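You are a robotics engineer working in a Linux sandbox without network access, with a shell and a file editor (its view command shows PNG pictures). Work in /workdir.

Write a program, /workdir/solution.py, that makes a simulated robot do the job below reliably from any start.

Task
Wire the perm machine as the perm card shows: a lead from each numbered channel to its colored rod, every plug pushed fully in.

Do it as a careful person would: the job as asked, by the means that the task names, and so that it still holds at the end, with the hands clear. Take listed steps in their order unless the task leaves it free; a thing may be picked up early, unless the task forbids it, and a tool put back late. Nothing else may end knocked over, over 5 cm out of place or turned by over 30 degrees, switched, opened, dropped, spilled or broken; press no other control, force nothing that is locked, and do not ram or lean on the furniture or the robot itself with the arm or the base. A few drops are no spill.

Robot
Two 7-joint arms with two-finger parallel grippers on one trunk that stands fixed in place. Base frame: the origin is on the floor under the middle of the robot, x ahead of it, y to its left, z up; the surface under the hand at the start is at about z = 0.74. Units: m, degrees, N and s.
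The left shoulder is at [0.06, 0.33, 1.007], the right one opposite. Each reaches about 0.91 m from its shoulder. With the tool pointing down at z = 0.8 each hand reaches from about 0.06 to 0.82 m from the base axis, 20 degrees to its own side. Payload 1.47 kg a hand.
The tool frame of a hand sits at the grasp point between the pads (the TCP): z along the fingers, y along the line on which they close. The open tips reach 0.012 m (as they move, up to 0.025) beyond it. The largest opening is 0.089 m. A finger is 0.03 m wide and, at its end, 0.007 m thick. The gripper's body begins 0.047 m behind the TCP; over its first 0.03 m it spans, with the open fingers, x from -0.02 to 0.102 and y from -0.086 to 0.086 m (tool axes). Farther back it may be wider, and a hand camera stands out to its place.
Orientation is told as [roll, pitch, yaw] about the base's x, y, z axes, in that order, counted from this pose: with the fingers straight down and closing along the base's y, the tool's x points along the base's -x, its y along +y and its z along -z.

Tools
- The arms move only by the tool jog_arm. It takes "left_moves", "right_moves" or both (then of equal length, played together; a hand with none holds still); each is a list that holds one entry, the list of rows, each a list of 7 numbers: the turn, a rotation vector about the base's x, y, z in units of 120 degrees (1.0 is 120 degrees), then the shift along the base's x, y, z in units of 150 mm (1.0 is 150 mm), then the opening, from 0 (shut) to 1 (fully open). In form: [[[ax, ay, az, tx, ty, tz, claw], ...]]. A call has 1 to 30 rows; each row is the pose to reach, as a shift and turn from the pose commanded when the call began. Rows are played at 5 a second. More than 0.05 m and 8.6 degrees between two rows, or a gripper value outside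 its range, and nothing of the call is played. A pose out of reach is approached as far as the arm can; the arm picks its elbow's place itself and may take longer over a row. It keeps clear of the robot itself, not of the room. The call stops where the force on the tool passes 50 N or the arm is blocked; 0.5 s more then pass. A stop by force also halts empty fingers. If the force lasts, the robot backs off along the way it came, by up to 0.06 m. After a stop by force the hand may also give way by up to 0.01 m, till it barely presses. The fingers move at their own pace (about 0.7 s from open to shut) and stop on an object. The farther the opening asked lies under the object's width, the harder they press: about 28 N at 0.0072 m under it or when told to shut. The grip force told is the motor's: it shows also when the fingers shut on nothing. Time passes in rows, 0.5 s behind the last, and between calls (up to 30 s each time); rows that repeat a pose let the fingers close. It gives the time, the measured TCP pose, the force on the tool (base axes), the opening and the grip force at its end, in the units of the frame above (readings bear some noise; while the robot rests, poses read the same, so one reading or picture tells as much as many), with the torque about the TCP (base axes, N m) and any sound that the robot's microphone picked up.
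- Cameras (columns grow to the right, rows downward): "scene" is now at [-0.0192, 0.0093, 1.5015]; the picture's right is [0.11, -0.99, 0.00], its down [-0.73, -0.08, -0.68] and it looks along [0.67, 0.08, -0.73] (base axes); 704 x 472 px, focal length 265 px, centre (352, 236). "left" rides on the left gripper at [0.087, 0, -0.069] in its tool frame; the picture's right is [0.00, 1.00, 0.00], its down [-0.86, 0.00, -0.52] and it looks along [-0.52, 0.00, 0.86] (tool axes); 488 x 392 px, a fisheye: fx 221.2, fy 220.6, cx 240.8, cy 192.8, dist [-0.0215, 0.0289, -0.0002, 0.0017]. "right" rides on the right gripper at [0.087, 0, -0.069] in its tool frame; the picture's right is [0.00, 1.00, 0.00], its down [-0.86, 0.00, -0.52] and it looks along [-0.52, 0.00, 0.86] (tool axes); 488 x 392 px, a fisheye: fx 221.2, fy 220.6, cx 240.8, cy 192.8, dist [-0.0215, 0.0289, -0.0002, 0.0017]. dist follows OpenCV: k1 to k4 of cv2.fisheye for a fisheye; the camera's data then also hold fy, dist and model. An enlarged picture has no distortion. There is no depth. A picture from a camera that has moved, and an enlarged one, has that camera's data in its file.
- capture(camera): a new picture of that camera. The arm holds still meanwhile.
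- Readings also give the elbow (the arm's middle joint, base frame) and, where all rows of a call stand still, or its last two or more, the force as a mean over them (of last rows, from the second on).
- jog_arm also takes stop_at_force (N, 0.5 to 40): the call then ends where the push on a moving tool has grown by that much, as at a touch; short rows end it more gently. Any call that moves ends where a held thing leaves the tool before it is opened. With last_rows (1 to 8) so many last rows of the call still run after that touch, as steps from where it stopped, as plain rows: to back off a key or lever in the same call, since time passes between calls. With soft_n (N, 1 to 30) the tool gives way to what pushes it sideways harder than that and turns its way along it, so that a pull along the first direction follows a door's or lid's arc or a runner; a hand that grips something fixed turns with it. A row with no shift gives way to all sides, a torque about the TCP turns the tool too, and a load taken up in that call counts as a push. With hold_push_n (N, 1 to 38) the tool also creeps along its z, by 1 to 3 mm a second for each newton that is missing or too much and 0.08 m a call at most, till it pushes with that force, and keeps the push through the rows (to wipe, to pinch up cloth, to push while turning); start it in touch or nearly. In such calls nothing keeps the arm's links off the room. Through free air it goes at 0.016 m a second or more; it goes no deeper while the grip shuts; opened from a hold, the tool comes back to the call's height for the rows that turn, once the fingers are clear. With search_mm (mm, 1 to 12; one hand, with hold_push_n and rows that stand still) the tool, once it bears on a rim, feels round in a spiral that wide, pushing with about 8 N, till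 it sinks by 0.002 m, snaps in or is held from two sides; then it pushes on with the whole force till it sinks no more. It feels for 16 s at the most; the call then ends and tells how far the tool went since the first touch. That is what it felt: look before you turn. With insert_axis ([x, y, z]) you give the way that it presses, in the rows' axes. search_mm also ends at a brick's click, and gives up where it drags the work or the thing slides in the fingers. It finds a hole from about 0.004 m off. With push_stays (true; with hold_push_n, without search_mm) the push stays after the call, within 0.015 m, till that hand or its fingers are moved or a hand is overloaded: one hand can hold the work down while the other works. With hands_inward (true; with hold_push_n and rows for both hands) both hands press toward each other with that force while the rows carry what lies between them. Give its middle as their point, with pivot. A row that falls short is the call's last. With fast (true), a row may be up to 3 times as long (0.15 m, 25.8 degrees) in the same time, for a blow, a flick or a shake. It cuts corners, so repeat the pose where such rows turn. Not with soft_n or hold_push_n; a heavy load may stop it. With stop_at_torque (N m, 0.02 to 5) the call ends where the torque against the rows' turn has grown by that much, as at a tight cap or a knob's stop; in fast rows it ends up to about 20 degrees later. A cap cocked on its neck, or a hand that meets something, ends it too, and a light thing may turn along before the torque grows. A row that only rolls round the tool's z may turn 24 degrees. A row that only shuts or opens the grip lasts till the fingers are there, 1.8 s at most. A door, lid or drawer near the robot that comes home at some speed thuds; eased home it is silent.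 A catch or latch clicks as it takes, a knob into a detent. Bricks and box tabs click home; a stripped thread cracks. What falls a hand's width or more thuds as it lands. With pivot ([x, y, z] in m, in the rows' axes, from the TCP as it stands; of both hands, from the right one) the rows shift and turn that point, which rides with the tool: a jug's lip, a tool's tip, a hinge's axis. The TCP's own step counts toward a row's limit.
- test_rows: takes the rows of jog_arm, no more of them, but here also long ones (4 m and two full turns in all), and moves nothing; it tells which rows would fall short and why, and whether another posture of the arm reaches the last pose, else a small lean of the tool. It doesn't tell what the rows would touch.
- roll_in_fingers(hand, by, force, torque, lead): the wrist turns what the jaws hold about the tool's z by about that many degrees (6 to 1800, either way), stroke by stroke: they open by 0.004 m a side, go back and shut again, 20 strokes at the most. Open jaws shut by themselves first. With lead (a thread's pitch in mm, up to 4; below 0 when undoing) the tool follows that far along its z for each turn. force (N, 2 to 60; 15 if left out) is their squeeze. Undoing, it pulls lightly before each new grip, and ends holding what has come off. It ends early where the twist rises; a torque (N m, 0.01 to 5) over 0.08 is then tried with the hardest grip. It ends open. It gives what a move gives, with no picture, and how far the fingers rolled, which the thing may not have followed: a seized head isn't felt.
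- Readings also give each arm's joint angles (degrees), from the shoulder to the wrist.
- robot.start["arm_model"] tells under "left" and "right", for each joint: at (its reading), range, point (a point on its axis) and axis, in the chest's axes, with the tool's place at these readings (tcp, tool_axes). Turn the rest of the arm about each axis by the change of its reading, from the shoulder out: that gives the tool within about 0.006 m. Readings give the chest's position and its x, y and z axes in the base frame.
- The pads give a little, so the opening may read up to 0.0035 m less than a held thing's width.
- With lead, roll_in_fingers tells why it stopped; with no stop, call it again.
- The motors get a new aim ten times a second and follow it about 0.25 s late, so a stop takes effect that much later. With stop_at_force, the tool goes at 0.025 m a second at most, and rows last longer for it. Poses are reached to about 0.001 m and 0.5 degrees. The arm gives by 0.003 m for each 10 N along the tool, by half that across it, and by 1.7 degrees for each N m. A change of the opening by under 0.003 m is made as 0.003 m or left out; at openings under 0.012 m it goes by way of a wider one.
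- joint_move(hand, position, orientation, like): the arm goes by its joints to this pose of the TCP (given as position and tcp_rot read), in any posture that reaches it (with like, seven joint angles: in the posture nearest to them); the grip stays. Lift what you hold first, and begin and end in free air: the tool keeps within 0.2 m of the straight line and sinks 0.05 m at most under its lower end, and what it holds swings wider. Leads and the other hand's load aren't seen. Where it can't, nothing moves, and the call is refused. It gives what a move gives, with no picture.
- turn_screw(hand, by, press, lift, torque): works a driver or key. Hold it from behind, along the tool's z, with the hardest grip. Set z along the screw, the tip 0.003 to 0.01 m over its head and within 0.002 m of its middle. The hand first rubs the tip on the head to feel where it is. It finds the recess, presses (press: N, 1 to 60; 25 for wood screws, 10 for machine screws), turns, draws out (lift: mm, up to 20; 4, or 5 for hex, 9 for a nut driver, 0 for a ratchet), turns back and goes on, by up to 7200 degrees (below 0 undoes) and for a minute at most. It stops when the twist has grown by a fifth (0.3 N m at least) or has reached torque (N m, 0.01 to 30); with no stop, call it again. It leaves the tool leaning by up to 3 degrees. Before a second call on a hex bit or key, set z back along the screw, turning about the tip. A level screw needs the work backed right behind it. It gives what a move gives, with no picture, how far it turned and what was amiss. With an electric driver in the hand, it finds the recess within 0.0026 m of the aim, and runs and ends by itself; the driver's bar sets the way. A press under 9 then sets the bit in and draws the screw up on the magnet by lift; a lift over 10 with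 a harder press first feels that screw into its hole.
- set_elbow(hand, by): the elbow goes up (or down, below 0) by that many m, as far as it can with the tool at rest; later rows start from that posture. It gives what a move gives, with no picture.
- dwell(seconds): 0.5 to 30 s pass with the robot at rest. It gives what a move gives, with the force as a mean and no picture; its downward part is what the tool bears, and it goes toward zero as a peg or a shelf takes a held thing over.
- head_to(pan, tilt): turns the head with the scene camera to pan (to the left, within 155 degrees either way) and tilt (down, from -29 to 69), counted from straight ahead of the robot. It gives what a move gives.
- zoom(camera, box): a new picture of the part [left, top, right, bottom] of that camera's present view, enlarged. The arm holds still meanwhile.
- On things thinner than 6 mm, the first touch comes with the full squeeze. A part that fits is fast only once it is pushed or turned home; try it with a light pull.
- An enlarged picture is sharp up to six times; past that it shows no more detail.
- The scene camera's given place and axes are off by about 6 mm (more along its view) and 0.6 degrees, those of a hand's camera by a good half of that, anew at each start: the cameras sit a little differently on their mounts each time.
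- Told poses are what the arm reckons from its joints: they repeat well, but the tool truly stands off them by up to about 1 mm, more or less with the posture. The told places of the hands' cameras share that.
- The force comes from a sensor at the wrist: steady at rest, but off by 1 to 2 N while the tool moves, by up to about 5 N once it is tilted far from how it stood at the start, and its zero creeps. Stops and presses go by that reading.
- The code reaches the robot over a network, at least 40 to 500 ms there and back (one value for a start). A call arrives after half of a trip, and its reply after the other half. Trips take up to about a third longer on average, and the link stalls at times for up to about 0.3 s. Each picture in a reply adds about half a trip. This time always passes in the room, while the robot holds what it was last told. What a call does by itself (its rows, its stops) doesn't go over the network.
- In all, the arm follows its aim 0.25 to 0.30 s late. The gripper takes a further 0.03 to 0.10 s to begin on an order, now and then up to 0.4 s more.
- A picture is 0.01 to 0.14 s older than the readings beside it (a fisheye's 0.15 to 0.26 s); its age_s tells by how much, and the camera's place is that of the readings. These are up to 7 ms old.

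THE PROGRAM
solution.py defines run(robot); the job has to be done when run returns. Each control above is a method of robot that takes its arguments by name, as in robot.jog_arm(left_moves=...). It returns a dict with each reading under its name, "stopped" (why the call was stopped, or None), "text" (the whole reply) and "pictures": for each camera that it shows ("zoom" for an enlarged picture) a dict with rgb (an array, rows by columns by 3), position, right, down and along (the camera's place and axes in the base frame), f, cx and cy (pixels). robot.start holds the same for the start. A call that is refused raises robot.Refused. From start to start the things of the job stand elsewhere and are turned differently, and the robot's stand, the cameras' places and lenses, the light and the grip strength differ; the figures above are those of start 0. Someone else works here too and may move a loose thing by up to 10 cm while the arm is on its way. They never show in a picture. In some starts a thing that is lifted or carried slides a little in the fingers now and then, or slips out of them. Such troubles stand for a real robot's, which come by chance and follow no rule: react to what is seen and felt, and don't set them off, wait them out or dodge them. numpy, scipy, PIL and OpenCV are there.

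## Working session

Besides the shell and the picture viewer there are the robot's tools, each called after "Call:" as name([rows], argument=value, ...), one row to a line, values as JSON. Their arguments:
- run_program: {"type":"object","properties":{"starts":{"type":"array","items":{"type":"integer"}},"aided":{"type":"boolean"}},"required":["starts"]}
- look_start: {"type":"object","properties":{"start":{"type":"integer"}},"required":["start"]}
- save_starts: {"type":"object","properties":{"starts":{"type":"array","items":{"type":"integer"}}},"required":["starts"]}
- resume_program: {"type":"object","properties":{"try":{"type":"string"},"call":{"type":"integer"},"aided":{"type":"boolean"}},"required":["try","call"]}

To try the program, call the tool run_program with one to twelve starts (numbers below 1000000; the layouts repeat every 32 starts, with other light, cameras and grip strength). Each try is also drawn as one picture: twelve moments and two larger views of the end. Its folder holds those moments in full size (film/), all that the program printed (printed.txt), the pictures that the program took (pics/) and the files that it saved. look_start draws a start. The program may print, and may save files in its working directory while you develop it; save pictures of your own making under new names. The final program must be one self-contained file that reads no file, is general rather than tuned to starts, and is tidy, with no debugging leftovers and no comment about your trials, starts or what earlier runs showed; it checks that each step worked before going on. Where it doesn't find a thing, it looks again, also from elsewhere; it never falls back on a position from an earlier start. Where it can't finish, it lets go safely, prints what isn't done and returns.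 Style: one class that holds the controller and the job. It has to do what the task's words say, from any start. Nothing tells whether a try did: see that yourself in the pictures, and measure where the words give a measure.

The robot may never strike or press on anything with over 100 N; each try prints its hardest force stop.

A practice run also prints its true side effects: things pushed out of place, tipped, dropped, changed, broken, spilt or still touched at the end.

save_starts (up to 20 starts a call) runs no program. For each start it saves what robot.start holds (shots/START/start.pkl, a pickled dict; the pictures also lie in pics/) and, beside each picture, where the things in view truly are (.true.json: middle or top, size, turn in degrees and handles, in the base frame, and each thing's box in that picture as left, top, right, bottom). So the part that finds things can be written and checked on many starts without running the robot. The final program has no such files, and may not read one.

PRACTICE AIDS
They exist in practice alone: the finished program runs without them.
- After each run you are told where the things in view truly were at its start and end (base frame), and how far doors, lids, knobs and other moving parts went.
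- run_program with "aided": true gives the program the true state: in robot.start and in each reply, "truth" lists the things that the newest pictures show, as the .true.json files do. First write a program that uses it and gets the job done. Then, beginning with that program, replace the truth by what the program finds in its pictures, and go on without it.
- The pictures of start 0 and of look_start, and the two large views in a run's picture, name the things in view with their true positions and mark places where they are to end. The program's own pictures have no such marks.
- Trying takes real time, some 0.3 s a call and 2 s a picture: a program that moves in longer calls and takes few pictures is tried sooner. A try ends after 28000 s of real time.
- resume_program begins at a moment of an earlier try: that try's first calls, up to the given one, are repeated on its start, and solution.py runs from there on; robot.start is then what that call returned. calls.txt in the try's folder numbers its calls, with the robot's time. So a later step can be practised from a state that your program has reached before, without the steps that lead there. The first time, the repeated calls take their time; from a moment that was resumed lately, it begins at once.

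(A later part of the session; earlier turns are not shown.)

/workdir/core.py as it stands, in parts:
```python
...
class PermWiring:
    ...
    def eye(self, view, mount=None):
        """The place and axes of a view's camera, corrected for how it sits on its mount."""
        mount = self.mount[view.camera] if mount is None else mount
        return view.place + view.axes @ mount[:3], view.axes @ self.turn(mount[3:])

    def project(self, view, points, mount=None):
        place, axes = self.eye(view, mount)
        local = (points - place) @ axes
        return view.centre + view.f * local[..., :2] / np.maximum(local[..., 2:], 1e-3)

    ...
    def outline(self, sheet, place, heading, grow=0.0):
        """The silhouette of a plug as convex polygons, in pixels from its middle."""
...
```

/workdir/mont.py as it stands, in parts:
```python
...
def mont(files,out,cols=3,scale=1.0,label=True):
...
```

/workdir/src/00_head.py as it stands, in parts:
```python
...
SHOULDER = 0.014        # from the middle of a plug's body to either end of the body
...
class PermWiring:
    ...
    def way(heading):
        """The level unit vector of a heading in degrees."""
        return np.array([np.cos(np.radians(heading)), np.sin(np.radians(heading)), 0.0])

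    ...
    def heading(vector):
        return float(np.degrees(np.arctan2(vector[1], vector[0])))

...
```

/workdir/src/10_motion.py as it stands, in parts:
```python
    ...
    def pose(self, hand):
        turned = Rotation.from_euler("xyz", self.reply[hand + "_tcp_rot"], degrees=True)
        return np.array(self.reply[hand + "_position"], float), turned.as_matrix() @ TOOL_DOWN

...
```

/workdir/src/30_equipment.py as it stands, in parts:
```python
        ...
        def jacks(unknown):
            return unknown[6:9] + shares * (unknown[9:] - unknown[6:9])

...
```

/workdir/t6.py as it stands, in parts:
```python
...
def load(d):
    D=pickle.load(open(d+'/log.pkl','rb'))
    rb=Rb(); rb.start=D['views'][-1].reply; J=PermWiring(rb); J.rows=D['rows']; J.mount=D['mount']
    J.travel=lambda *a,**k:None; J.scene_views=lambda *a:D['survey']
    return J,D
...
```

```bash
cd /workdir && cat src/40_table.py src/50_grasp.py
```

```text
    # ------------------------------------------------------------------ leads on the table

    def table_sheet(self, views, middle, size, grain):
        """The table from above, marked where it is bare, dark like a plug or light like a cord."""
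        sheet = self.level_sheet(views, np.append(middle[:2], TABLE + PLUG_RADIUS), 0, size, grain)
        hidden = np.uint8(~sheet.seen)
        for origin, axes, low, high in self.blocks():
            corners = origin + np.array(list(product(*zip(np.subtract(low, 0.002), np.add(high, 0.002))))) @ axes.T
            above = sheet.eye[2] - sheet.origin[2]
            scale = above / np.clip(sheet.eye[2] - corners[:, 2:], 0.02, above)
            shadow = self.pixel(sheet, sheet.eye + (corners - sheet.eye) * scale)
            cv2.fillConvexPoly(hidden, cv2.convexHull(np.int32(shadow)), 1)
        sheet.seen = hidden == 0
        rgb = cv2.GaussianBlur(sheet.rgb, (0, 0), 0.6) + 2
        colour = np.median(rgb[sheet.seen], 0) if sheet.seen.any() else np.ones(3)
        ratio = np.log(rgb / colour)
        level = ratio.mean(2)
        bare = (np.abs(ratio - level[..., None]).max(2) < 0.1) & (np.abs(level) < 0.6) & sheet.seen
        sheet.bare = ndimage.binary_erosion(bare, iterations=int(0.002 / grain))

        def smooth(image):
            small = cv2.resize(np.float32(image), None, fx=grain / 0.004, fy=grain / 0.004, interpolation=cv2.INTER_AREA)
            return cv2.resize(cv2.GaussianBlur(small, (0, 0), 5), image.shape[::-1])

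        ratio -= (smooth(sheet.bare * level) / (smooth(sheet.bare) + 1e-3))[..., None]
        sheet.dark = np.float32(np.clip((0.68 - np.exp(ratio[..., colour.argmax()])) / 0.2, 0, 1) * sheet.seen)
        sheet.light = np.float32(np.clip(ratio[..., colour.argmin()], -0.3, None) * sheet.seen)
        return sheet

    def outline(self, sheet, place, heading, grow=0.0):
        """The silhouette of a plug as convex polygons, in pixels from its middle."""
        ray, angles = place - sheet.eye, np.arange(16)[:, None] * np.pi / 8
        circle = self.way(heading + 90) * np.cos(angles) + UP * np.sin(angles)
        for part in (((SHOULDER + grow, PLUG_RADIUS), (-SHOULDER - grow, PLUG_RADIUS)),
                     ((-SHOULDER, 0.004), (-TAIL - grow, 0.0028))):
            points = np.vstack([self.way(heading) * along + (radius + grow) * circle for along, radius in part])
            points -= points[:, 2:] * ray / ray[2]
            yield cv2.convexHull(np.float32(self.pixel(sheet, sheet.origin + points)))[:, 0]

    def pattern(self, sheet, place, heading):
        """A filter that gives 1 on a dark plug with nothing dark round it."""
        half, stamps = int(0.034 / sheet.grain), []
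        for grow in (0.0, 0.003):
            fine = np.zeros((8 * half + 4,) * 2, np.uint8)
            for polygon in self.outline(sheet, place, heading, grow):
                cv2.fillConvexPoly(fine, np.int32(((polygon + half + 0.5) * 4 - 0.5) * 16), 255, cv2.LINE_8, 4)
            stamps.append(np.float32(cv2.resize(fine, (2 * half + 1,) * 2, interpolation=cv2.INTER_AREA)))
        inside, rim = stamps[0], stamps[1] - stamps[0]
        return inside / inside.sum() - 0.6 * rim / rim.sum()

    def fit_plug(self, sheet, dark, place, headings, reach):
        """The plug that fits best near a place."""
        half, centre = int(0.034 / sheet.grain) + int(reach / sheet.grain), np.round(self.pixel(sheet, place))
        patch = cv2.getRectSubPix(dark, (2 * half + 1,) * 2, tuple(centre))
        scores = np.array([cv2.matchTemplate(patch, self.pattern(sheet, place, h), cv2.TM_CCORR) for h in headings])
        excess = np.clip(scores - scores.max() + 0.02, 0, None)
        labels, _ = ndimage.label(excess)
        peak = np.array(ndimage.center_of_mass(excess * (labels == labels.flat[scores.argmax()])))
        return Record(place=self.point(sheet, centre + peak[:0:-1] - (scores.shape[1] - 1) / 2), score=scores.max(),
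                      heading=self.wrap(float(np.interp(peak[0], np.arange(len(headings)), headings))))

    def find_plugs(self, sheet):
        """The loose plugs on a sheet: dark, of the right shape, and with a cord at the thin end."""
        middle, headings = self.point(sheet, np.array(sheet.dark.shape[::-1]) / 2), np.arange(0, 360, 10)
        dark, plugs = sheet.dark.copy(), []
        score = np.zeros_like(dark)
        for heading in headings:
            score = np.maximum(score, cv2.filter2D(dark, -1, self.pattern(sheet, middle, heading)))
        peaks = np.argwhere((score == ndimage.maximum_filter(score, int(0.009 / sheet.grain))) & (score > 0.42))
        for peak in peaks[np.argsort(-score[tuple(peaks.T)])][:40]:
            plug = self.fit_plug(sheet, dark, self.point(sheet, peak[::-1]), headings, 0.008)
            if plug.score < 0.45:
                continue
            plug = self.fit_plug(sheet, dark, plug.place, plug.heading + np.arange(-10, 11, 2), 0.003)
            behind = (plug.place - np.linspace(0.027, 0.036, 4)[:, None, None] * self.way(plug.heading)
                      + np.linspace(-0.004, 0.004, 9)[:, None] * self.way(plug.heading + 90))
            if plug.score > 0.55 and self.sample(sheet.light, self.pixel(sheet, behind)).max(1).mean() > 0.3:
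                plugs.append(plug)
                for polygon in self.outline(sheet, plug.place, plug.heading):
                    cv2.fillConvexPoly(dark, np.int32(np.round(polygon + self.pixel(sheet, plug.place))), 0.2)
        return plugs

    @staticmethod
    def cord_prices(sheet, count=24):
        """For each direction and pixel, how unlike a cord that runs that way the sheet is."""
        half = int(0.009 / sheet.grain)
        y, x = np.mgrid[-half:half + 1, -half:half + 1] * sheet.grain
        ridges = []
        for angle in np.arange(count) * np.pi / count:
            along, across = x * np.cos(angle) + y * np.sin(angle), y * np.cos(angle) - x * np.sin(angle)
            core, flank = (np.exp(-(along / 0.004) ** 2 / 2 - (across / width) ** 2 / 2) for width in (0.001, 0.003))
            ridges.append(cv2.filter2D(sheet.light, -1, np.float32(core / core.sum() - 0.7 * flank / flank.sum())))
        usual = np.percentile(np.max(ridges, 0)[(sheet.light > 0.45) & sheet.top], 75)
        return 3 * np.clip(1 - np.array(ridges) / np.float32(usual), 0, 1) ** 2

    def trace_cords(self, sheet, plugs, stride=0.004):
        """Follow smooth light lines from each plug: {(plug, plug reached): [(cost, length), ...]}."""
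        prices = self.cord_prices(sheet)
        count, lines, columns = prices.shape
        tails = self.pixel(sheet, np.array([plug.place - self.way(plug.heading) * TAIL for plug in plugs]))
        pins = self.pixel(sheet, sheet.origin + sheet.grain * np.array([self.way(plug.heading) for plug in plugs]))
        sides = pins[:, ::-1] * [-1, 1]
        bends, found = np.radians([-24, -14, -7, -3, 0, 3, 7, 14, 24]), {}
        for first in range(len(plugs)):
            ends = tails[first] + np.outer(np.arange(-3, 4) * 0.001 / sheet.grain, sides[first])
            angles, costs = np.full(7, np.arctan2(-pins[first, 1], -pins[first, 0])), np.zeros(7)
            for length in np.arange(stride, 0.75, stride):
                angles = (angles[:, None] + bends).ravel()
                ways = np.column_stack([np.cos(angles), np.sin(angles)])
                ends = np.repeat(ends, len(bends), 0) + ways * stride / sheet.grain
                j, i = np.clip(np.round(ends), 0, [columns - 1, lines - 1]).astype(int).T
                way = np.round(angles * count / np.pi).astype(int)
                costs = (costs[:, None] + (bends / np.radians(14)) ** 2).ravel() + prices[way % count, i, j]
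                order = np.argsort(costs)
                order = order[costs[order] < costs.min() + 20]
                states = ((i * columns + j) * 2 * count + way % (2 * count))[order]
                keep = order[np.sort(np.unique(states, return_index=True)[1])[:700]]
                ends, angles, costs = ends[keep], angles[keep], costs[keep]
                if length < 0.38:
                    continue
                gaps = (tails - ends[:, None]) * sheet.grain
                ahead, aside = (gaps * pins).sum(2), (gaps * sides).sum(2)
                arrived = (np.abs(ahead - 0.003) < 0.0025) & (np.abs(aside) < 0.004) & (ways[keep] @ pins.T > 0.75)
                total = np.where(arrived, costs[:, None] + (aside / 0.002) ** 2, np.inf)
                for second in np.flatnonzero(arrived.any(0)):
                    best = total[:, second].argmin()
                    found.setdefault((first, second), []).append((total[best, second], length + ahead[best, second]))
        return found

    def pair_plugs(self, sheet, plugs):
        """Group the plugs into leads, which are all equally long."""
        traces = self.trace_cords(sheet, plugs)

        def doubts(cord_length):
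            table = np.full((len(plugs),) * 2, 300.0)
            for pair, ways in traces.items():
                costs, lengths = np.transpose(ways)
                table[pair] = min(300, (costs + 15 * np.log1p(((lengths - cord_length) / 0.005) ** 2)).min())
            return 0.7 * np.minimum(table, table.T) + 0.3 * np.maximum(table, table.T)

        if self.cord_length is None:
            self.cord_length = min(np.arange(0.4, 0.75, 0.002), key=lambda length: doubts(length).min(1).sum())
        doubt = doubts(self.cord_length)
        places = np.array([plug.place for plug in plugs])
        apart = np.linalg.norm(places[:, None] - places, axis=2)
        doubt += 1000 * (apart > self.cord_length + 2 * TAIL + 0.02) + 20 * (apart < 0.3)
        for one, other in self.strangers:
            near = np.outer(*(np.linalg.norm(places - place, axis=1) < 0.03 for place in (one, other)))
            doubt += 500 * (near | near.T)

        @cache
        def best(rest):
            if len(rest) < 2:
                return 200 * len(rest), ()
            options = [(200 + best(rest[1:])[0], best(rest[1:])[1])]
            for k in range(1, len(rest)):
                cost, pairs = best(rest[1:k] + rest[k + 1:])
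                options.append((cost + doubt[rest[0], rest[k]], pairs + ((rest[0], rest[k]),)))
            return min(options)

        return [Record(plugs=dict(zip(HANDS, sorted((plugs[a], plugs[b]), key=lambda plug: -plug.place[1]))),
                       doubt=doubt[a, b]) for a, b in best(tuple(range(len(plugs))))[1]]

    def survey(self):
        """With the arms out of the way, find the loose plugs and the leads that they form."""
        self.park()
        area = np.array([self.bench(back, left) for back in (-0.05, 0.39) for left in (-0.55, 0.55)])
        sheet = self.table = self.table_sheet(self.scene_views(area), self.bench(0.17), (1.3, 0.56), 0.001)
        wide = cv2.findNonZero(cv2.erode(np.uint8(sheet.bare), np.ones((25, 25))))
        top = cv2.fillConvexPoly(np.zeros(sheet.bare.shape, np.uint8), cv2.convexHull(wide), 1)
        sheet.top = cv2.dilate(top, np.ones((31, 31))) > 0
        sheet.dark *= sheet.top
        sheet.plugs = self.find_plugs(sheet)[:2 * JACKS + 2]
        return self.pair_plugs(sheet, sheet.plugs) if len(sheet.plugs) > 1 else []

    # ------------------------------------------------------------------ taking and laying down plugs

    def look_at(self, hand, plug):
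        """Hover over a plug and measure it with the hand's camera."""
        self.opening[hand] = 0.03
        pose = (plug.place + UP * 0.085, self.tool(plug.heading))
        while self.room(*pose, 0.03) < 0.015:
            pose = (pose[0] + UP * 0.01, pose[1])
        self.travel({hand: pose})
        sheet = self.table_sheet([self.zoom(hand, [170, 115, 310, 255])], plug.place, (0.12, 0.12), 0.0004)
        sheet.plugs = self.find_plugs(sheet)
        alike = [seen for seen in sheet.plugs if np.linalg.norm(seen.place - plug.place) < 0.015
                 and abs(self.wrap(seen.heading - plug.heading)) < 30]
        if not alike:
            raise self.Setback("a plug was not where the head had seen it")
        return sheet, min(alike, key=lambda seen: np.linalg.norm(seen.place - plug.place))

    def clutter(self, sheet, plug):
        """How high other things lie round a plug, on a grid along it and across it."""
        along, across = np.arange(-0.04, 0.0401, 0.0005), np.arange(-0.025, 0.0251, 0.0005)
        points = plug.place + along[:, None, None] * self.way(plug.heading) + across[:, None] * self.way(plug.heading + 90)
        pixels = self.pixel(sheet, points)
        bodies = np.zeros(sheet.dark.shape, np.float32)
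        for other in sheet.plugs:
            if other is not plug:
                for polygon in self.outline(sheet, other.place, other.heading):
                    cv2.fillConvexPoly(bodies, np.int32(polygon + self.pixel(sheet, other.place)), 1.0)
        cords = ndimage.binary_opening(self.sample(sheet.light, pixels) > 0.3, iterations=1)
        heights = np.where(self.sample(bodies, pixels) > 0.5, 2 * PLUG_RADIUS, cords * CORD)
        body = (np.abs(along) < SHOULDER - 0.003)[:, None] & (np.abs(across) < PLUG_RADIUS)
        covered = (cords & body).sum(1) >= 6
        heights[covered] = np.maximum(heights[covered], cords[covered] * 2 * PLUG_RADIUS)
        heights[covered, len(across) // 2 - 17] = heights[covered, len(across) // 2 + 17] = 2 * PLUG_RADIUS
        return along, across, heights

    def plan_grasp(self, sheet, plug):
        """The best way to take a plug. Only a square grasp from the bare table is good for plugging in.

        Near the machine the hand rolls away from it, and beside a cord the fingers stop on top of that.
        """
        along, across, heights = self.clutter(sheet, plug)
        plans = []
        for behind, opening in product((0.005, 0.009, 0.013, 0.018, 0.0, -0.006, -0.012, -0.018), (LOOSE_OPENING, 0.018)):
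            under = heights[np.abs(along + behind) < FINGER_HALF + 0.001]
            floor = under[:, (np.abs(across) > PLUG_RADIUS + 0.0007) & (np.abs(across) < opening / 2 + FINGER_END + 0.001)].max()
            for yaw, roll in product((0, 12, -12), (0, 10, -10, 18, -18, 24, -24, 30, -30, 36, -36)):
                square = not (yaw or roll or floor) and 0.004 < behind < 0.014
                cost = (abs(behind - 0.005) * 200 + (opening < LOOSE_OPENING) + abs(yaw) * 0.6 + abs(roll) * 0.4
                        + floor * 2500 + 10 * (not square))
                plans.append(Record(cost=cost, square=square, behind=behind, floor=floor, roll=roll,
                                    heading=plug.heading + yaw, opening=opening + abs(yaw) * 0.0005))
        for plan in sorted(plans, key=lambda plan: plan.cost):
            axes, roll = self.tool(plan.heading, plan.roll), np.radians(abs(plan.roll))
            lowest = (plan.opening / 2 + FINGER_END) * np.sin(roll) + min(plan.floor, CORD)
            plan.depth = (PLUG_RADIUS - lowest) / np.cos(roll)
            plan.pose = (plug.place - self.way(plug.heading) * plan.behind - axes[:, 2] * (FINGER_TIP - plan.depth), axes)
            if self.room(*plan.pose, plan.opening) > 0.003:
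                return plan
        raise self.Setback("there is no room for the hand at a plug")

    def touch_down(self, hand, pose):
        """Sink along the fingers till they touch, slowly near the pose; tells how far above it that was."""
        down = pose[1][:, 2]
        gaps = [*np.arange((pose[0] - self.aim[hand][0]) @ down - 0.003, 0.005, -0.003), *np.arange(0.005, -0.003, -0.0012)]
        self.play({hand: [(pose[0] - down * gap, pose[1]) for gap in gaps]}, stop_at_force=2.0)
        return (pose[0] - self.pose(hand)[0]) @ down

    def cord_start(self, view, middle, axis):
        """How far behind an expected plug's tail the dark plug ends and the light cord begins, or None."""
        steps = np.arange(-0.012, 0.0121, 0.0002)
        points = middle + UP * CORD / 2 - (TAIL + steps)[:, None] * axis
        level = np.log(self.sample(np.float32(view.rgb).mean(2), self.project(view, points) - 0.5) + 20)
        rise = ndimage.gaussian_filter1d(level, 2.5, order=1, mode="nearest")
        edge = rise.argmax()
        return steps[edge] if rise[edge] > 0.05 else None

    def gauge(self, hand):
        """How far the held plug seems to sit behind its expected place in the fingers, or None."""
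        view, (place, axes) = self.zoom(hand, [195, 165, 285, 255]), self.pose(hand)
        return self.cord_start(view, place + axes @ self.held[hand].middle, -axes[:, 0])

    def take(self, hand, plug):
        """Take a plug from the table and lift it; tells whether it is held fit for plugging in."""
        self.troubles.append(plug.place)
        sheet, plug = self.look_at(hand, plug)
        plan = self.plan_grasp(sheet, plug)
        place, axes = plan.pose
        self.opening[hand] = plan.opening
        self.travel({hand: (place - axes[:, 2] * 0.02, axes)})
        high = self.touch_down(hand, plan.pose)
        if plan.depth - high < min(plan.depth - 0.002, 0.001):
            raise self.Setback("the fingers landed on something")
        floor = self.pose(hand)[0][2]
        closing = (plan.opening / 2 - PLUG_RADIUS) * np.sin(np.radians(abs(plan.roll)))
        self.grip(hand, 0.0, UP * (0.0004 - closing))
        if not 0.009 < self.width(hand) < 0.024:
            raise self.Setback("the fingers did not close on a plug")
        square = plan.square and abs(high) < 0.002 and abs(self.width(hand) - 2 * PLUG_RADIUS) < 0.0012
        depth = PLUG_RADIUS - (self.pose(hand)[0][2] - floor) if square else plan.depth - high
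        held = self.held[hand] = Record(middle=np.array([-plan.behind, 0.0, FINGER_TIP - depth]))
        if square:
            back = self.gauge(hand)
            square = back is not None and abs(back) < 0.004
            held.middle[0] += back if square else 0.0
        if plan.roll:
            self.move({hand: self.shifted(hand, -axes[:, 2] * [1, 1, 0] * 0.04 + UP * 0.001)}, step=0.006)
        self.move({hand: self.shifted(hand, UP * 0.035 + axes[:, 0] * 0.008)}, step=0.012)
        if not self.held[hand]:
            raise self.Setback("a plug slipped out of the fingers")
        self.troubles.pop()
        return square

    def free_spot(self, hand, wish, reach=None):
        """The place nearest to a wish where a plug can lie on bare table, handy for this hand."""
        sheet, heading = self.table, self.rows[hand].heading + 90 * OUTWARD[hand]
        taken = cv2.blur(np.float32(~sheet.bare), (61, 41))
        spots = np.array([self.bench(back, left * OUTWARD[hand]) for back in np.arange(0.035, 0.34, 0.005)
                          for left in np.arange(0.16, 0.5, 0.01)])
        cost = np.linalg.norm((spots - wish)[:, :2], axis=1) + 2.0 * self.sample(taken, self.pixel(sheet, spots))
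        if reach is not None:
            cost += np.linalg.norm(spots - reach, axis=1) > self.cord_length - 0.01
        return next(spot for spot in spots[np.argsort(cost)]
                    if self.room(spot + UP * FINGER_TIP, self.tool(heading), LOOSE_OPENING) > 0.015), heading

    def lay_down(self, hand, wish=None):
        """Put the held plug on a free spot and take the hand away."""
        other = HANDS[hand == "left"]
        reach = self.pose(other)[0] if self.held[other] else None
        if hand == "right" and self.unfinished() is not None:
            reach = self.rows["left"].jacks[self.unfinished()]
        spot, heading = self.free_spot(hand, self.aim[hand][0] if wish is None else wish, reach)
        pose = (spot + UP * (PLUG_RADIUS + max(self.held[hand].middle[2], FINGER_TIP - PLUG_RADIUS)), self.tool(heading))
        self.travel({hand: (pose[0] + UP * 0.03, pose[1])}, step=0.02)
        self.touch_down(hand, pose)
        self.let_go(hand)
        return spot

    def let_go(self, hand):
        self.held[hand] = None
        self.grip(hand, max(LOOSE_OPENING, self.width(hand) + 0.006))
        self.move({hand: self.shifted(hand, -self.aim[hand][1][:, 2] * 0.05)}, step=0.015)
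```

```bash
cd /workdir && cat src/60_wire.py src/70_job.py src/90_tail.py devbase.py ex.py last.sh
```

```text
    # ------------------------------------------------------------------ plugging in

    def holding(self, hand, middle, heading):
        """The pose that puts the held plug's middle at a place, pointing along a heading."""
        if not self.held[hand]:
            raise self.Setback("a plug slipped out of the fingers")
        axes = self.tool(heading)
        return middle - axes @ self.held[hand].middle, axes

    def tug(self, hands, anchor=None):
        """Pull two held plugs apart, or one away from a seated plug; tells whether a cord joins them."""
        if anchor is None:
            back, left = (self.bench() - np.mean([self.aim[hand][0] for hand in hands], 0)) @ self.turn(
                UP * self.rows["left"].heading)[:, :2] * [1, -1]
            origin = self.bench(max(back, 0.085), np.clip(left, -0.1, 0.1)) + UP * 0.05
            headings = {hand: self.rows["left"].heading + 90 * OUTWARD[hand] for hand in hands}
        else:
            origin, headings = anchor + UP * 0.015, {"right": self.rows["right"].heading - 112}

        def poses(length):
            return {hand: self.holding(hand, origin + self.way(heading) * (length / len(hands) + TAIL), heading)
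                    for hand, heading in headings.items()}

        self.travel(poses(self.cord_length - (0.04 if anchor is None else 0.12)), step=0.02)
        zero = {hand: self.force(hand) for hand in hands}
        for length in np.arange(-0.012 if anchor is None else -0.1, 0.04, 0.005) + self.cord_length:
            self.move(poses(length), step=0.005, rows=2)
            pulls = [(zero[hand] - self.force(hand)) @ self.way(headings[hand]) for hand in hands]
            if max(pulls) > 2.0:
                break
        self.move(poses(length - 0.05), step=0.012)
        return min(pulls) > 1.2

    def push(self, hand, line, limit, end, snapped=False):
        """Push along a jack's axis, step by step, with the tool held on a line.

        The arm gives under the load, also sideways; each step scales up what it gave in the last.
        Yields the depth and the load after each step, and stops at the load limit or the end depth.
        """
        place, axes = line
        ahead, zero = -axes[:, 0], self.force(hand)
        depth, load, aside = (self.pose(hand)[0] - place) @ ahead, 0.0, np.zeros(3)
        for _ in range(25):
            lead, spin = self.aim[hand][0] - self.pose(hand)[0], self.turn_between(self.pose(hand)[1], self.aim[hand][1])
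            step = 0.002 if load < 1.5 else min(0.0035, max(limit + 1 - load, 2) * 0.0005)
            if load > 6 and lead @ ahead > 0.002:
                growth = 1 + step / (lead @ ahead)
                lead, spin = (lead + 0.0003 * aside) * growth, spin * growth
            else:
                reach = max(lead @ ahead, 0) + step
                lead, spin = (ahead + UP * 0.4 * (load > 1.5)) * reach, axes[:, 1] * -150 * reach * (load > 1.5)
            finished = self.move({hand: (place + ahead * depth + lead, self.turn(spin) @ axes)})
            felt = self.force(hand) - zero
            depth, load = (self.pose(hand)[0] - place) @ ahead, -felt @ ahead
            aside = felt + ahead * load
            yield depth, load
            if load > limit or depth > end or not finished:
                return

    def ease(self, hand, axes):
        """Take the load off a hand without moving it."""
        self.move({hand: (self.pose(hand)[0], axes)}, rows=2)

    def push_in_grip(self, hand, line):
        """Push the held plug from a line that starts with its pin at the jack: 'missed', 'started' or 'home'."""
        touch, last, snapped = None, -np.inf, False
        for depth, load in self.push(hand, line, 32.0, PIN + 0.002):
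            snapped |= "snap" in self.reply["text"]
            if touch is None and load > 1.5:
                touch = depth
            if not self.held[hand] or (touch is None and depth > 0.006):
                return "missed"
            if snapped and load > 10 and depth - last < 0.0005:
                return "home"
            if not snapped and load > 11 and depth - touch < 0.0007:
                return "missed"
            last = depth
        return "started"

    def push_from_behind(self, hand, k):
        """Shut the fingers behind the body of a plug that stands in its jack, and push it home."""
        row = self.rows[hand]
        axes, ahead = self.tool(row.heading), self.way(row.heading)
        place = (row.jacks[k] + self.jack_error[hand] + UP * (FINGER_TIP - PLUG_RADIUS + 0.001)
                 - ahead * (2 * SHOULDER + FINGER_HALF))
        self.go({hand: (place - ahead * 0.009, axes)}, step=0.01)
        self.grip(hand, 0.0)
        if self.width(hand) > 0.0045:
            last, snapped = -np.inf, False
            for depth, load in self.push(hand, (place, axes), 43.0, 0.003):
                snapped |= "snap" in self.reply["text"]
                if load > 12 and depth - last < 0.0005 and (snapped or depth > -0.0015):
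                    break
                last = depth
            self.ease(hand, axes)
        self.grip(hand, LOOSE_OPENING)

    def standing_out(self, hand, k):
        """Look at a jack from above: by how much its plug stands out, or None if there is none."""
        row = self.rows[hand]
        ahead, middle = self.way(row.heading), row.jacks[k] - self.way(row.heading) * SHOULDER
        self.opening[hand] = 0.04
        self.go({hand: (middle + UP * 0.075 - ahead * 0.025, self.tool(row.heading))}, step=0.015)
        view = self.zoom(hand, [190, 130, 290, 230])
        return self.cord_start(view, middle, ahead)

    def confirm(self, hand, k):
        """Check that a plug is home, and push it again if it is not."""
        for _ in range(3):
            out = self.standing_out(hand, k)
            if out is None:
                break
            if out < 0.0025:
                self.seated[hand].add(k)
                return
            self.opening[hand] = LOOSE_OPENING
            self.go({hand: self.shifted(hand, -self.way(self.rows[hand].heading) * 0.015)})
            self.push_from_behind(hand, k)
        raise self.Setback("a plug did not stay in its jack")

    def before(self, hand, k, gap, up=0.0):
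        """The pose that holds the plug's pin a gap before a jack."""
        row = self.rows[hand]
        middle = row.jacks[k] + self.jack_error[hand] - self.way(row.heading) * (gap + PIN + SHOULDER) + UP * up
        return self.holding(hand, middle, row.heading)

    def plug_in(self, hand, k):
        """Push the held plug into a jack, feeling round for it if the pin meets the rim."""
        self.go({hand: self.before(hand, k, 0.015)}, step=0.02)
        slid = self.gauge(hand) if self.held[hand] else None
        if slid is None or abs(slid) > 0.0015:
            raise self.Setback("a plug slid in the fingers")
        for left, up in ((0, 0), (0, 1), (0, -1), (1, 0), (-1, 0), (1, 1), (-1, 1), (1, -1), (-1, -1), (0, 2)):
            place, axes = self.before(hand, k, 0.0)
            ahead, place = -axes[:, 0], place + (axes[:, 1] * left + UP * up) * 0.003
            self.go({hand: (place - ahead * 0.003, axes)}, step=0.006)
            result = self.push_in_grip(hand, (place, axes))
            self.ease(hand, axes)
            if result != "missed":
                break
            self.move({hand: self.shifted(hand, -ahead * 0.006)}, step=0.004)
        else:
            raise self.Setback("a pin did not find its jack")
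        self.jack_error[hand] += 0.5 * axes[:, 1] * ((self.pose(hand)[0] - self.before(hand, k, 0.0)[0]) @ axes[:, 1])
        self.held[hand] = None
        self.grip(hand, LOOSE_OPENING)
        if result != "home":
            self.push_from_behind(hand, k)
        self.confirm(hand, k)

    # ------------------------------------------------------------------ the job

    def unfinished(self):
        """The channel whose lead is plugged in there but not yet at its rod, or None."""
        return next((k for k in self.seated["left"] if self.rod_of[k] not in self.seated["right"]), None)

    def failures_at(self, plug):
        return sum(np.linalg.norm((place - plug.place)[:2]) < 0.012 for place in self.troubles)

    def choose(self, leads):
        """The lead to wire next: a sure one, near the machine, before wired cords hang over it."""
        ahead = self.way(self.rows["left"].heading)
        return min(leads, key=lambda lead: min((self.bench() - plug.place) @ ahead for plug in lead.plugs.values())
                   + 0.002 * max(lead.doubt - 30, 0) + 0.04 * sum(map(self.failures_at, lead.plugs.values())))

    def take_squarely(self, hand, plug):
        """Take a plug; one that lies awkwardly is first moved to a free spot."""
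        for _ in range(2):
            if self.take(hand, plug):
                return
            spot = self.lay_down(hand)
            plug = Record(place=spot + UP * PLUG_RADIUS, heading=self.rows[hand].heading + 90 * OUTWARD[hand])
        raise self.Setback("a plug could not be taken squarely")

    def wire_next(self, leads):
        rod = min(set(range(JACKS)) - self.seated["right"])
        jacks = {"left": self.rod_of.index(rod), "right": rod}
        lead = self.choose(leads)
        for hand in HANDS:
            self.take_squarely(hand, lead.plugs[hand])
        if not self.tug(HANDS):
            self.strangers.append([self.lay_down(hand) for hand in HANDS])
            return
        self.travel({hand: self.before(hand, jacks[hand], 0.06, 0.015) for hand in HANDS}, step=0.025)
        for hand in HANDS:
            self.plug_in(hand, jacks[hand])

    def recover(self):
        """Lay down what the hands hold and free them."""
        for hand in HANDS:
            if self.held[hand]:
                self.lay_down(hand)
            else:
                self.let_go(hand)

    def run(self):
        self.learn_equipment()
        for _ in range(14):
            if len(self.seated["right"]) == JACKS:
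                break
            try:
                self.wire_next(self.survey())
            except self.Setback as setback:
                print("setback:", setback)
                self.recover()
        self.park()

def run(robot):
    PermWiring(robot).run()

# ---------------- development only
import pickle, time, traceback, functools, inspect
_f=open('log.txt','w')
np.set_printoptions(precision=4,suppress=True,linewidth=220)
def say(*a):
    print_(*a,file=_f); _f.flush()
import builtins
print_=builtins.print
print=lambda *a: say('PRINT',*a)
def extra(r): return [l for l in r['text'].split('\n') if not l.startswith(('left','right','chest','head','clock'))]
class Spy:
    def __init__(s,robot): s.r=robot; s.start=robot.start; s.Refused=robot.Refused; s.n=0; s.elbow=0; s.last=robot.start
    def __getattr__(s,name):
        def call(**kw):
            r=getattr(s.r,name)(**kw)
            if name!='test_rows':
                s.n+=1; s.last=r if 'clock' in r else s.last
            if 'right_elbow' in r: s.elbow=min(s.elbow,r['right_elbow'][1])
            x=[l for l in extra(r) if not l.startswith(('stops so far','stopped in','picture','zoom','scene'))]
            if r.get('stopped') and 'as much as was asked' not in r['stopped']: say('   !!STOP',s.n,r['stopped'][:150])
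            if x and name=='jog_arm': say('   **',s.n,x)
            return r
        return call
def brief(x):
    if isinstance(x,Record): return '{'+' '.join(f'{k}={brief(v)}' for k,v in vars(x).items() if k in('place','heading','score','square','behind','floor','roll','opening','depth','doubt','plugs'))+'}' if not hasattr(x,'rgb') else 'img'
    if isinstance(x,dict): return '{'+' '.join(brief(v) for v in x.values())+'}'
    if isinstance(x,(list,tuple)): return '['+' '.join(map(brief,x))+']'
    if isinstance(x,np.ndarray): return 'R' if x.ndim>1 else '('+','.join(f'{v:.4f}' for v in x)+')'
    if isinstance(x,(float,np.floating)): return f'{x:.4g}'
    return str(x)
def instrument(J,D):
    R=J.robot
    def wrap(name,args=True):
        f=getattr(J,name)
        def g(*a,**k):
            n=R.n
            try: r=f(*a,**k)
            except J.Setback as e:
                say(f'{n}-{R.n} t{J.reply["clock"]} {name}',brief(a) if args else '','SETBACK',e); raise
            say(f'{n}-{R.n} t{J.reply["clock"]} {name}',brief(a) if args else '','->',brief(r)); return r
        setattr(J,name,g)
    for n in ('look_at','plan_grasp','touch_down','gauge','take','lay_down','tug','push_in_grip','push_from_behind','standing_out','plug_in','measure_row'): wrap(n,n not in('plan_grasp',))
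    wrap('choose',False)
    z=J.zoom
    def zoom(c,b):
        v=z(c,b); v.n=R.n; v.caller=inspect.stack()[1].function; v.reply={k:x for k,x in J.reply.items() if k not in('pictures','text','arm_model')}; v.seated={h:set(x) for h,x in J.seated.items()}; v.held=dict(J.held); D['views'].append(v); return v
    J.zoom=zoom
    sv=J.survey
    def survey():
        L=sv(); D['state'][R.n]=pickle.dumps({k:v for k,v in vars(J).items() if not callable(v) and k not in('robot','reply','table')})
        say(f'== {R.n} t{J.reply["clock"]} survey',len(J.table.plugs),brief(J.cord_length),[round(l.doubt) for l in L],J.seated,J.reply['left_joint angles'],J.reply['right_joint angles']); return L
    J.survey=survey
    ps=J.push
    def push(h,line,*a,**k):
        out=[]
        try:
            for d,l in ps(h,line,*a,**k):
                o=(J.pose(h)[0]-line[0])*1000; out.append(f'{d*1000:.1f}/{l:.0f}'+('S' if 'snap' in J.reply['text'] else '')); yield d,l
        finally: say('   push',h,' '.join(out),'off',np.round(o[1:],1),'w',J.width(h),J.reply[h+'_joint angles'])
    J.push=push
def run(robot):
    R=Spy(robot); J=PermWiring(R); D={'views':[],'state':{}}; instrument(J,D)
    try: (body(J) if 'body' in globals() else J.run())
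    except Exception: say(traceback.format_exc())
    say('END',J.seated,'elbow',R.elbow,'rows',[J.rows[h].jacks[[0,-1],:2].ravel() for h in J.rows],J.mount,J.jack_error)
    D['rows']=J.rows; D['mount']=J.mount
    pickle.dump(D,open('log.pkl','wb'))
def body(J):
    J.learn_equipment()
    for _ in range(2): J.wire_next(J.survey())
#!/bin/bash
ls -d /workdir/runs/* | tail -${1:-1} | head -1
```

```bash
cd /workdir && ls runs | tail -8; ls runs/022_start8; cat runs/022_start8/log.txt | cut -c1-260; echo; cat runs/022_start1/log.txt | cut -c1-260
```

```text
016_start9
017_start1
018_start1
019_start1
020_start1
021_start1
022_start1
022_start8
calls.txt
film
film.png
log.pkl
log.txt
pics
printed.txt
solution.py
10-20 t17.8 measure_row [left 0] -> True
21-31 t30.5 measure_row [right 0] -> True
== 39 t36.1 survey 14 0.576 [7, 6, 6, 6, 9, 7, 9] {'left': set(), 'right': set()} [-12.1, -34.4, -6.4, 125.7, -3.5, 88.3, -107.3] [-4.0, -36.2, -6.7, 126.9, -3.8, 89.5, -99.5]
39-39 t36.1 choose  -> {plugs={{place=(0.6254,0.2490,0.7470) score=0.7594 heading=87.75} {place=(0.6303,-0.3725,0.7470) score=0.8334 heading=-87.79}} doubt=6.511}
39-41 t47.5 look_at [left {place=(0.6254,0.2490,0.7470) score=0.7594 heading=87.75}] -> [img {place=(0.6248,0.2487,0.7470) score=0.7219 heading=93.85}]
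41-41 t47.5 plan_grasp  -> {square=False behind=0.005 floor=0 roll=-24 heading=93.85 opening=0.021 depth=-0.000129}
43-44 t54.8 touch_down [left [(0.6147,0.2431,0.7704) R]] -> -0.001351
39-47 t58.4 take [left {place=(0.6254,0.2490,0.7470) score=0.7594 heading=87.75}] -> False
48-49 t63.4 touch_down [left [(0.5549,0.2346,0.7713) R]] -> 0.001122
47-51 t66.2 lay_down [left] -> (0.5549,0.2346,0.7400)
51-53 t67.6 look_at [left {place=(0.5549,0.2346,0.7470) heading=89.86}] -> [img {place=(0.5508,0.2408,0.7470) score=0.7605 heading=96.68}]
53-53 t67.6 plan_grasp  -> {square=True behind=0.005 floor=0 roll=0 heading=96.68 opening=0.021 depth=0.007}
54-55 t72.6 touch_down [left [(0.5513,0.2358,0.7655) R]] -> -0.0004
56-57 t73.9 gauge [left] -> 0.0002
51-58 t75.3 take [left {place=(0.5549,0.2346,0.7470) heading=89.86}] -> True
58-60 t78.8 look_at [right {place=(0.6303,-0.3725,0.7470) score=0.8334 heading=-87.79}] -> [img {place=(0.6326,-0.3748,0.7470) score=0.8594 heading=-88.48}]
60-60 t78.8 plan_grasp  -> {square=True behind=0.005 floor=0 roll=0 heading=-88.48 opening=0.021 depth=0.007}
61-62 t84.5 touch_down [right [(0.6325,-0.3698,0.7655) R]] -> -0.0005
63-64 t87.0 gauge [right] -> 0.003
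58-65 t88.5 take [right {place=(0.6303,-0.3725,0.7470) score=0.8334 heading=-87.79}] -> True
65-71 t95.5 tug [[left right]] -> True
73-74 t101.0 gauge [left] -> -0.0008
   ** 81 ['heard: snap']
   push left -0.7/1 0.2/3 2.0/5 3.5/9 5.6/10 7.3/14S 7.7/13 off [ 0.9 -0.8] w 0.0137 [-16.6, 34.8, 24.1, 101.7, -18.4, 46.1, -163.9]
75-82 t109.3 push_in_grip [left [(0.6315,0.2840,0.7985) R]] -> home
84-86 t114.1 standing_out [left 1] -> 0.002
72-86 t114.1 plug_in [left 1] -> None
87-88 t116.3 gauge [right] -> 0.001
   ** 99 ['heard: snap']
   push right -1.2/0 0.7/-0 2.4/1 3.3/3 4.2/6 5.2/9 5.9/13 6.7/18 7.4/21 11.4/17S 11.5/26 off [ 1.2 -0.1] w 0.0137 [15.6, 48.1, 16.2, 76.3, -14.4, 57.5, -145.6]
89-100 t127.1 push_in_grip [right [(0.6322,-0.0364,0.7985) R]] -> home
102-104 t131.0 standing_out [right 0] -> -0.001
86-104 t131.0 plug_in [right 0] -> None
== 112 t134.7 survey 12 0.576 [8, 8, 6, 9, 7, 8] {'left': {1}, 'right': {0}} [-36.8, -34.7, 10.5, 125.6, 6.0, 88.7, -118.3] [-12.3, -36.2, -1.3, 127.0, -0.6, 89.3, -103.4]
112-112 t134.7 choose  -> {plugs={{place=(0.6132,0.4393,0.7470) score=0.8346 heading=81.04} {place=(0.5523,-0.1783,0.7470) score=0.8426 heading=-94.81}} doubt=8.443}
112-114 t145.8 look_at [left {place=(0.6132,0.4393,0.7470) score=0.8346 heading=81.04}] -> [img {place=(0.6127,0.4398,0.7470) score=0.8111 heading=87.66}]
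114-114 t145.8 plan_grasp  -> {square=True behind=0.005 floor=0 roll=0 heading=87.66 opening=0.021 depth=0.007}
115-116 t150.9 touch_down [left [(0.6125,0.4348,0.7655) R]] -> -0.0005
117-118 t152.2 gauge [left] -> 0.0006
112-119 t153.6 take [left {place=(0.6132,0.4393,0.7470) score=0.8346 heading=81.04}] -> True
119-121 t156.5 look_at [right {place=(0.5523,-0.1783,0.7470) score=0.8426 heading=-94.81}] -> [img {place=(0.5547,-0.1790,0.7470) score=0.8541 heading=-94.19}]
121-121 t156.5 plan_grasp  -> {square=True behind=0.005 floor=0 roll=0 heading=-94.19 opening=0.021 depth=0.007}
122-123 t161.8 touch_down [right [(0.5551,-0.1740,0.7655) R]] -> -0.0005
124-125 t163.0 gauge [right] -> 0.001
119-126 t164.6 take [right {place=(0.5523,-0.1783,0.7470) score=0.8426 heading=-94.81}] -> True
126-132 t171.6 tug [[left right]] -> True
134-135 t176.1 gauge [left] -> -0.001
   ** 142 ['heard: snap']
   push left -1.3/0 0.0/1 2.0/5 2.8/6 4.5/9 7.4/11S 7.6/19 off [ 0.2 -0.7] w 0.0137 [-16.7, 40.3, 35.0, 97.3, -29.2, 50.7, -149.2]
136-143 t183.6 push_in_grip [left [(0.6317,0.2047,0.7985) R]] -> home
145-147 t188.4 standing_out [left 3] -> 0.0016
133-147 t188.4 plug_in [left 3] -> None
148-149 t189.8 gauge [right] -> 3.123e-17
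   push right -0.7/-0 1.5/0 2.1/3 2.1/9 2.1/15 off [ 0.1 -0.9] w 0.0132 [0.7, 46.0, 31.1, 85.5, -26.6, 56.0, -141.2]
150-155 t195.3 push_in_grip [right [(0.6304,-0.0756,0.7985) R]] -> missed
   push right -0.9/0 1.0/-0 2.0/2 2.0/8 1.9/15 off [ 0.1 -0.4] w 0.0132 [0.7, 45.5, 31.2, 85.6, -26.7, 56.2, -141.0]
158-163 t202.9 push_in_grip [right [(0.6304,-0.0756,0.8015) R]] -> missed
   ** 175 ['heard: snap']
   push right -1.1/0 1.0/0 2.3/2 3.8/4 5.3/9 5.7/10 6.7/15 7.1/21 10.1/20S 10.6/25 11.5/32 off [0.5 0. ] w 0.0132 [1.1, 47.7, 30.8, 83.0, -26.9, 56.5, -141.6]
166-177 t215.5 push_in_grip [right [(0.6304,-0.0756,0.7955) R]] -> started
179-182 t221.8 push_from_behind [right 1] -> None
182-184 t223.3 standing_out [right 1] -> 0.0014
147-184 t223.3 plug_in [right 1] -> None
END {'left': {1, 3}, 'right': {0, 1}} elbow -0.3928 rows [array([0.6604, 0.3238, 0.6598, 0.0848]), array([ 0.6582, -0.0363,  0.6592, -0.2749])] {'left': array([-0.0007, -0.0006, -0.0009, -0.3291,  0.0331,  0.0669]), 'right': array([-0.0034,  0.0005, -0.0038, -

10-20 t30.2 measure_row [left 0] -> True
21-31 t48.3 measure_row [right 0] -> True
== 39 t55.0 survey 14 0.578 [5, 6, 12, 8, 8, 6, 7] {'left': set(), 'right': set()} [49.0, -53.5, -39.3, 122.9, -31.5, 101.5, -73.9] [-2.4, -36.4, -7.7, 127.0, -4.4, 89.4, -98.7]
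39-39 t55.0 choose  -> {plugs={{place=(0.5483,0.5150,0.7470) score=0.8106 heading=88.1} {place=(0.5824,-0.1032,0.7470) score=0.8309 heading=-79.81}} doubt=6.293}
39-41 t68.4 look_at [left {place=(0.5483,0.5150,0.7470) score=0.8106 heading=88.1}] -> [img {place=(0.5518,0.5154,0.7470) score=0.8266 heading=94.47}]
41-41 t68.4 plan_grasp  -> {square=True behind=0.005 floor=0 roll=0 heading=94.47 opening=0.021 depth=0.007}
42-43 t74.6 touch_down [left [(0.5522,0.5104,0.7655) R]] -> -0.0003
44-45 t76.2 gauge [left] -> 0.0008
39-46 t78.3 take [left {place=(0.5483,0.5150,0.7470) score=0.8106 heading=88.1}] -> True
46-48 t81.8 look_at [right {place=(0.5824,-0.1032,0.7470) score=0.8309 heading=-79.81}] -> [img {place=(0.5844,-0.1068,0.7470) score=0.872 heading=-81.31}]
48-48 t81.8 plan_grasp  -> {square=False behind=0.009 floor=0 roll=10 heading=-81.31 opening=0.021 depth=0.004022}
50-51 t89.4 touch_down [right [(0.5793,-0.0985,0.7682) R]] -> -0.0007256
46-54 t93.9 take [right {place=(0.5824,-0.1032,0.7470) score=0.8309 heading=-79.81}] -> False
55-56 t100.2 touch_down [right [(0.4851,-0.0356,0.7678) R]] -> -0.0006521
54-58 t103.5 lay_down [right] -> (0.4851,-0.0356,0.7400)
58-60 t104.6 look_at [right {place=(0.4851,-0.0356,0.7470) heading=-89.8}] -> [img {place=(0.4847,-0.0489,0.7470) score=0.8759 heading=-82.69}]
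60-60 t104.6 plan_grasp  -> {square=True behind=0.005 floor=0 roll=0 heading=-82.69 opening=0.021 depth=0.007}
61-62 t110.5 touch_down [right [(0.4841,-0.0440,0.7655) R]] -> -0.0003
63-64 t112.1 gauge [right] -> 0.0016
58-65 t114.3 take [right {place=(0.4851,-0.0356,0.7470) heading=-89.8}] -> True
65-71 t123.0 tug [[left right]] -> True
73-74 t128.1 gauge [left] -> -0.0016
72-74 t128.1 plug_in [left 1] SETBACK a plug slid in the fingers
Traceback (most recent call last):
  File "solution.py", line 1134, in run
    try: (body(J) if 'body' in globals() else J.run())
          ~~~~^^^
  File "solution.py", line 1141, in body
    for _ in range(2): J.wire_next(J.survey())
                       ~~~~~~~~~~~^^^^^^^^^^^^
  File "solution.py", line 1047, in wire_next
    self.plug_in(hand, jacks[hand])
    ~~~~~~~~~~~~^^^^^^^^^^^^^^^^^^^
  File "solution.py", line 1108, in g
    try: r=f(*a,**k)
           ~^^^^^^^^
  File "solution.py", line 993, in plug_in
    raise self.Setback("a plug slid in the fingers")
<run_path>.PermWiring.Setback: a plug slid in the fingers

END {'left': set(), 'right': set()} elbow -0.3321 rows [array([0.6094, 0.4241, 0.6096, 0.1844]), array([ 0.61  ,  0.0648,  0.6108, -0.175 ])] {'left': array([-0.0002,  0.0002,  0.0018, -0.035 ,  0.0141,  0.0441]), 'right': array([ 0.0027,  0.0024,  0.001 , -0.
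```

```bash
cd /workdir && cat mont.py t6.py; ls; nproc; free -g
```

```text
import sys, cv2, numpy as np
def mont(files,out,cols=3,scale=1.0,label=True):
    ims=[cv2.imread(f) if isinstance(f,str) else f for f in files]
    if scale!=1: ims=[cv2.resize(i,None,fx=scale,fy=scale,interpolation=cv2.INTER_AREA if scale<1 else cv2.INTER_CUBIC) for i in ims]
    h=max(i.shape[0] for i in ims); w=max(i.shape[1] for i in ims)
    rows=(len(ims)+cols-1)//cols
    a=np.zeros((rows*h,cols*w,3),np.uint8)
    for k,i in enumerate(ims):
        a[k//cols*h:k//cols*h+i.shape[0],k%cols*w:k%cols*w+i.shape[1]]=i
        if label and isinstance(files[k],str): cv2.putText(a,files[k].split('/')[-1],(k%cols*w+3,k//cols*h+14),0,0.45,(0,255,255),1)
    cv2.imwrite(out,a)
if __name__=='__main__':
    mont(sys.argv[4:],sys.argv[1],int(sys.argv[2]),float(sys.argv[3]))
import sys,pickle,time
from core import *
from mont import mont
np.set_printoptions(precision=4,suppress=True,linewidth=220)
class Rb: pass
def load(d):
    D=pickle.load(open(d+'/log.pkl','rb'))
    rb=Rb(); rb.start=D['views'][-1].reply; J=PermWiring(rb); J.rows=D['rows']; J.mount=D['mount']
    J.travel=lambda *a,**k:None; J.scene_views=lambda *a:D['survey']
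    return J,D
def draw(J,L):
    S=J.table; im=S.rgb[:,:,::-1].astype(np.uint8).copy(); im[~S.seen]//=2
    for p in S.plugs:
        for q in J.outline(S,p.place,p.heading): cv2.polylines(im,[np.int32(np.round(q+J.pixel(S,p.place)))],True,(0,255,0))
    for k,l in enumerate(L):
        for p in l.plugs.values(): cv2.putText(im,str(k),tuple(J.pixel(S,p.place+J.way(p.heading)*0.045).astype(int)+[-4,4]),0,0.45,(0,255,255))
    return im
if __name__=='__main__':
    ims=[]
    for d in sys.argv[1:]:
        J,D=load(d); t=time.time(); L=J.survey(); print(d,len(J.table.plugs),J.cord_length,[round(l.doubt) for l in L],round(time.time()-t,1),min(p.score for p in J.table.plugs))
        ims.append(draw(J,L)[20:500,150:1150])
    mont(ims,'pics/a.png',2,0.9)
__pycache__
base.py
build.sh
core.py
dev2.py
dev3.py
devbase.py
ex.py
geo.py
last.sh
mont.py
pics
runs
shots
solution.py
src
start0
t1.py
t2.py
t3.py
t4.py
t5.py
t6.py
t7.py
vis.py
2
               total        used        free      shared  buff/cache   available
Mem:               3           0           3           0           0           3
Swap:              0           0           0
```

```bash
cd /workdir && cat > t8.py <<'E'
import sys
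from t6 import *
ims=[]
for d in sys.argv[1:]:
    J,D=load(d)
    for v in D['views']:
        if v.caller in('gauge','standing_out'):
            im=v.rgb[:,:,::-1].copy()
            J.reply=v.reply; h=v.camera; place,axes=J.pose(h)
            if v.caller=='gauge':
                mid=place+axes@v.held[h].middle; ax=-axes[:,0]
            else:
                r=J.rows[h]; ax=J.way(r.heading); k=np.linalg.norm((r.jacks-place)[:,:2],axis=1).argmin(); mid=r.jacks[k]-ax*SHOULDER
            for q in J.outline(Record(eye=J.eye(v)[0],origin=mid,right=np.array([1,0,0.]),down=np.array([0,1,0.]),grain=1e-3),mid,J.heading(ax)):
                P=mid+np.c_[q*1e-3,np.zeros(len(q))]
                cv2.polylines(im,[np.int32(J.project(v,P)*16)],True,(0,255,0),1,cv2.LINE_AA,4)
            cv2.putText(im,f'{v.n} {v.caller[:5]} {h}',(5,20),0,0.6,(0,255,255),2)
            ims.append(cv2.resize(im,(300,int(300*im.shape[0]/im.shape[1]))))
mont(ims,'pics/a.png',5,1)
E
python3 t8.py runs/022_start8 runs/022_start1
```

```text
(no output)
```

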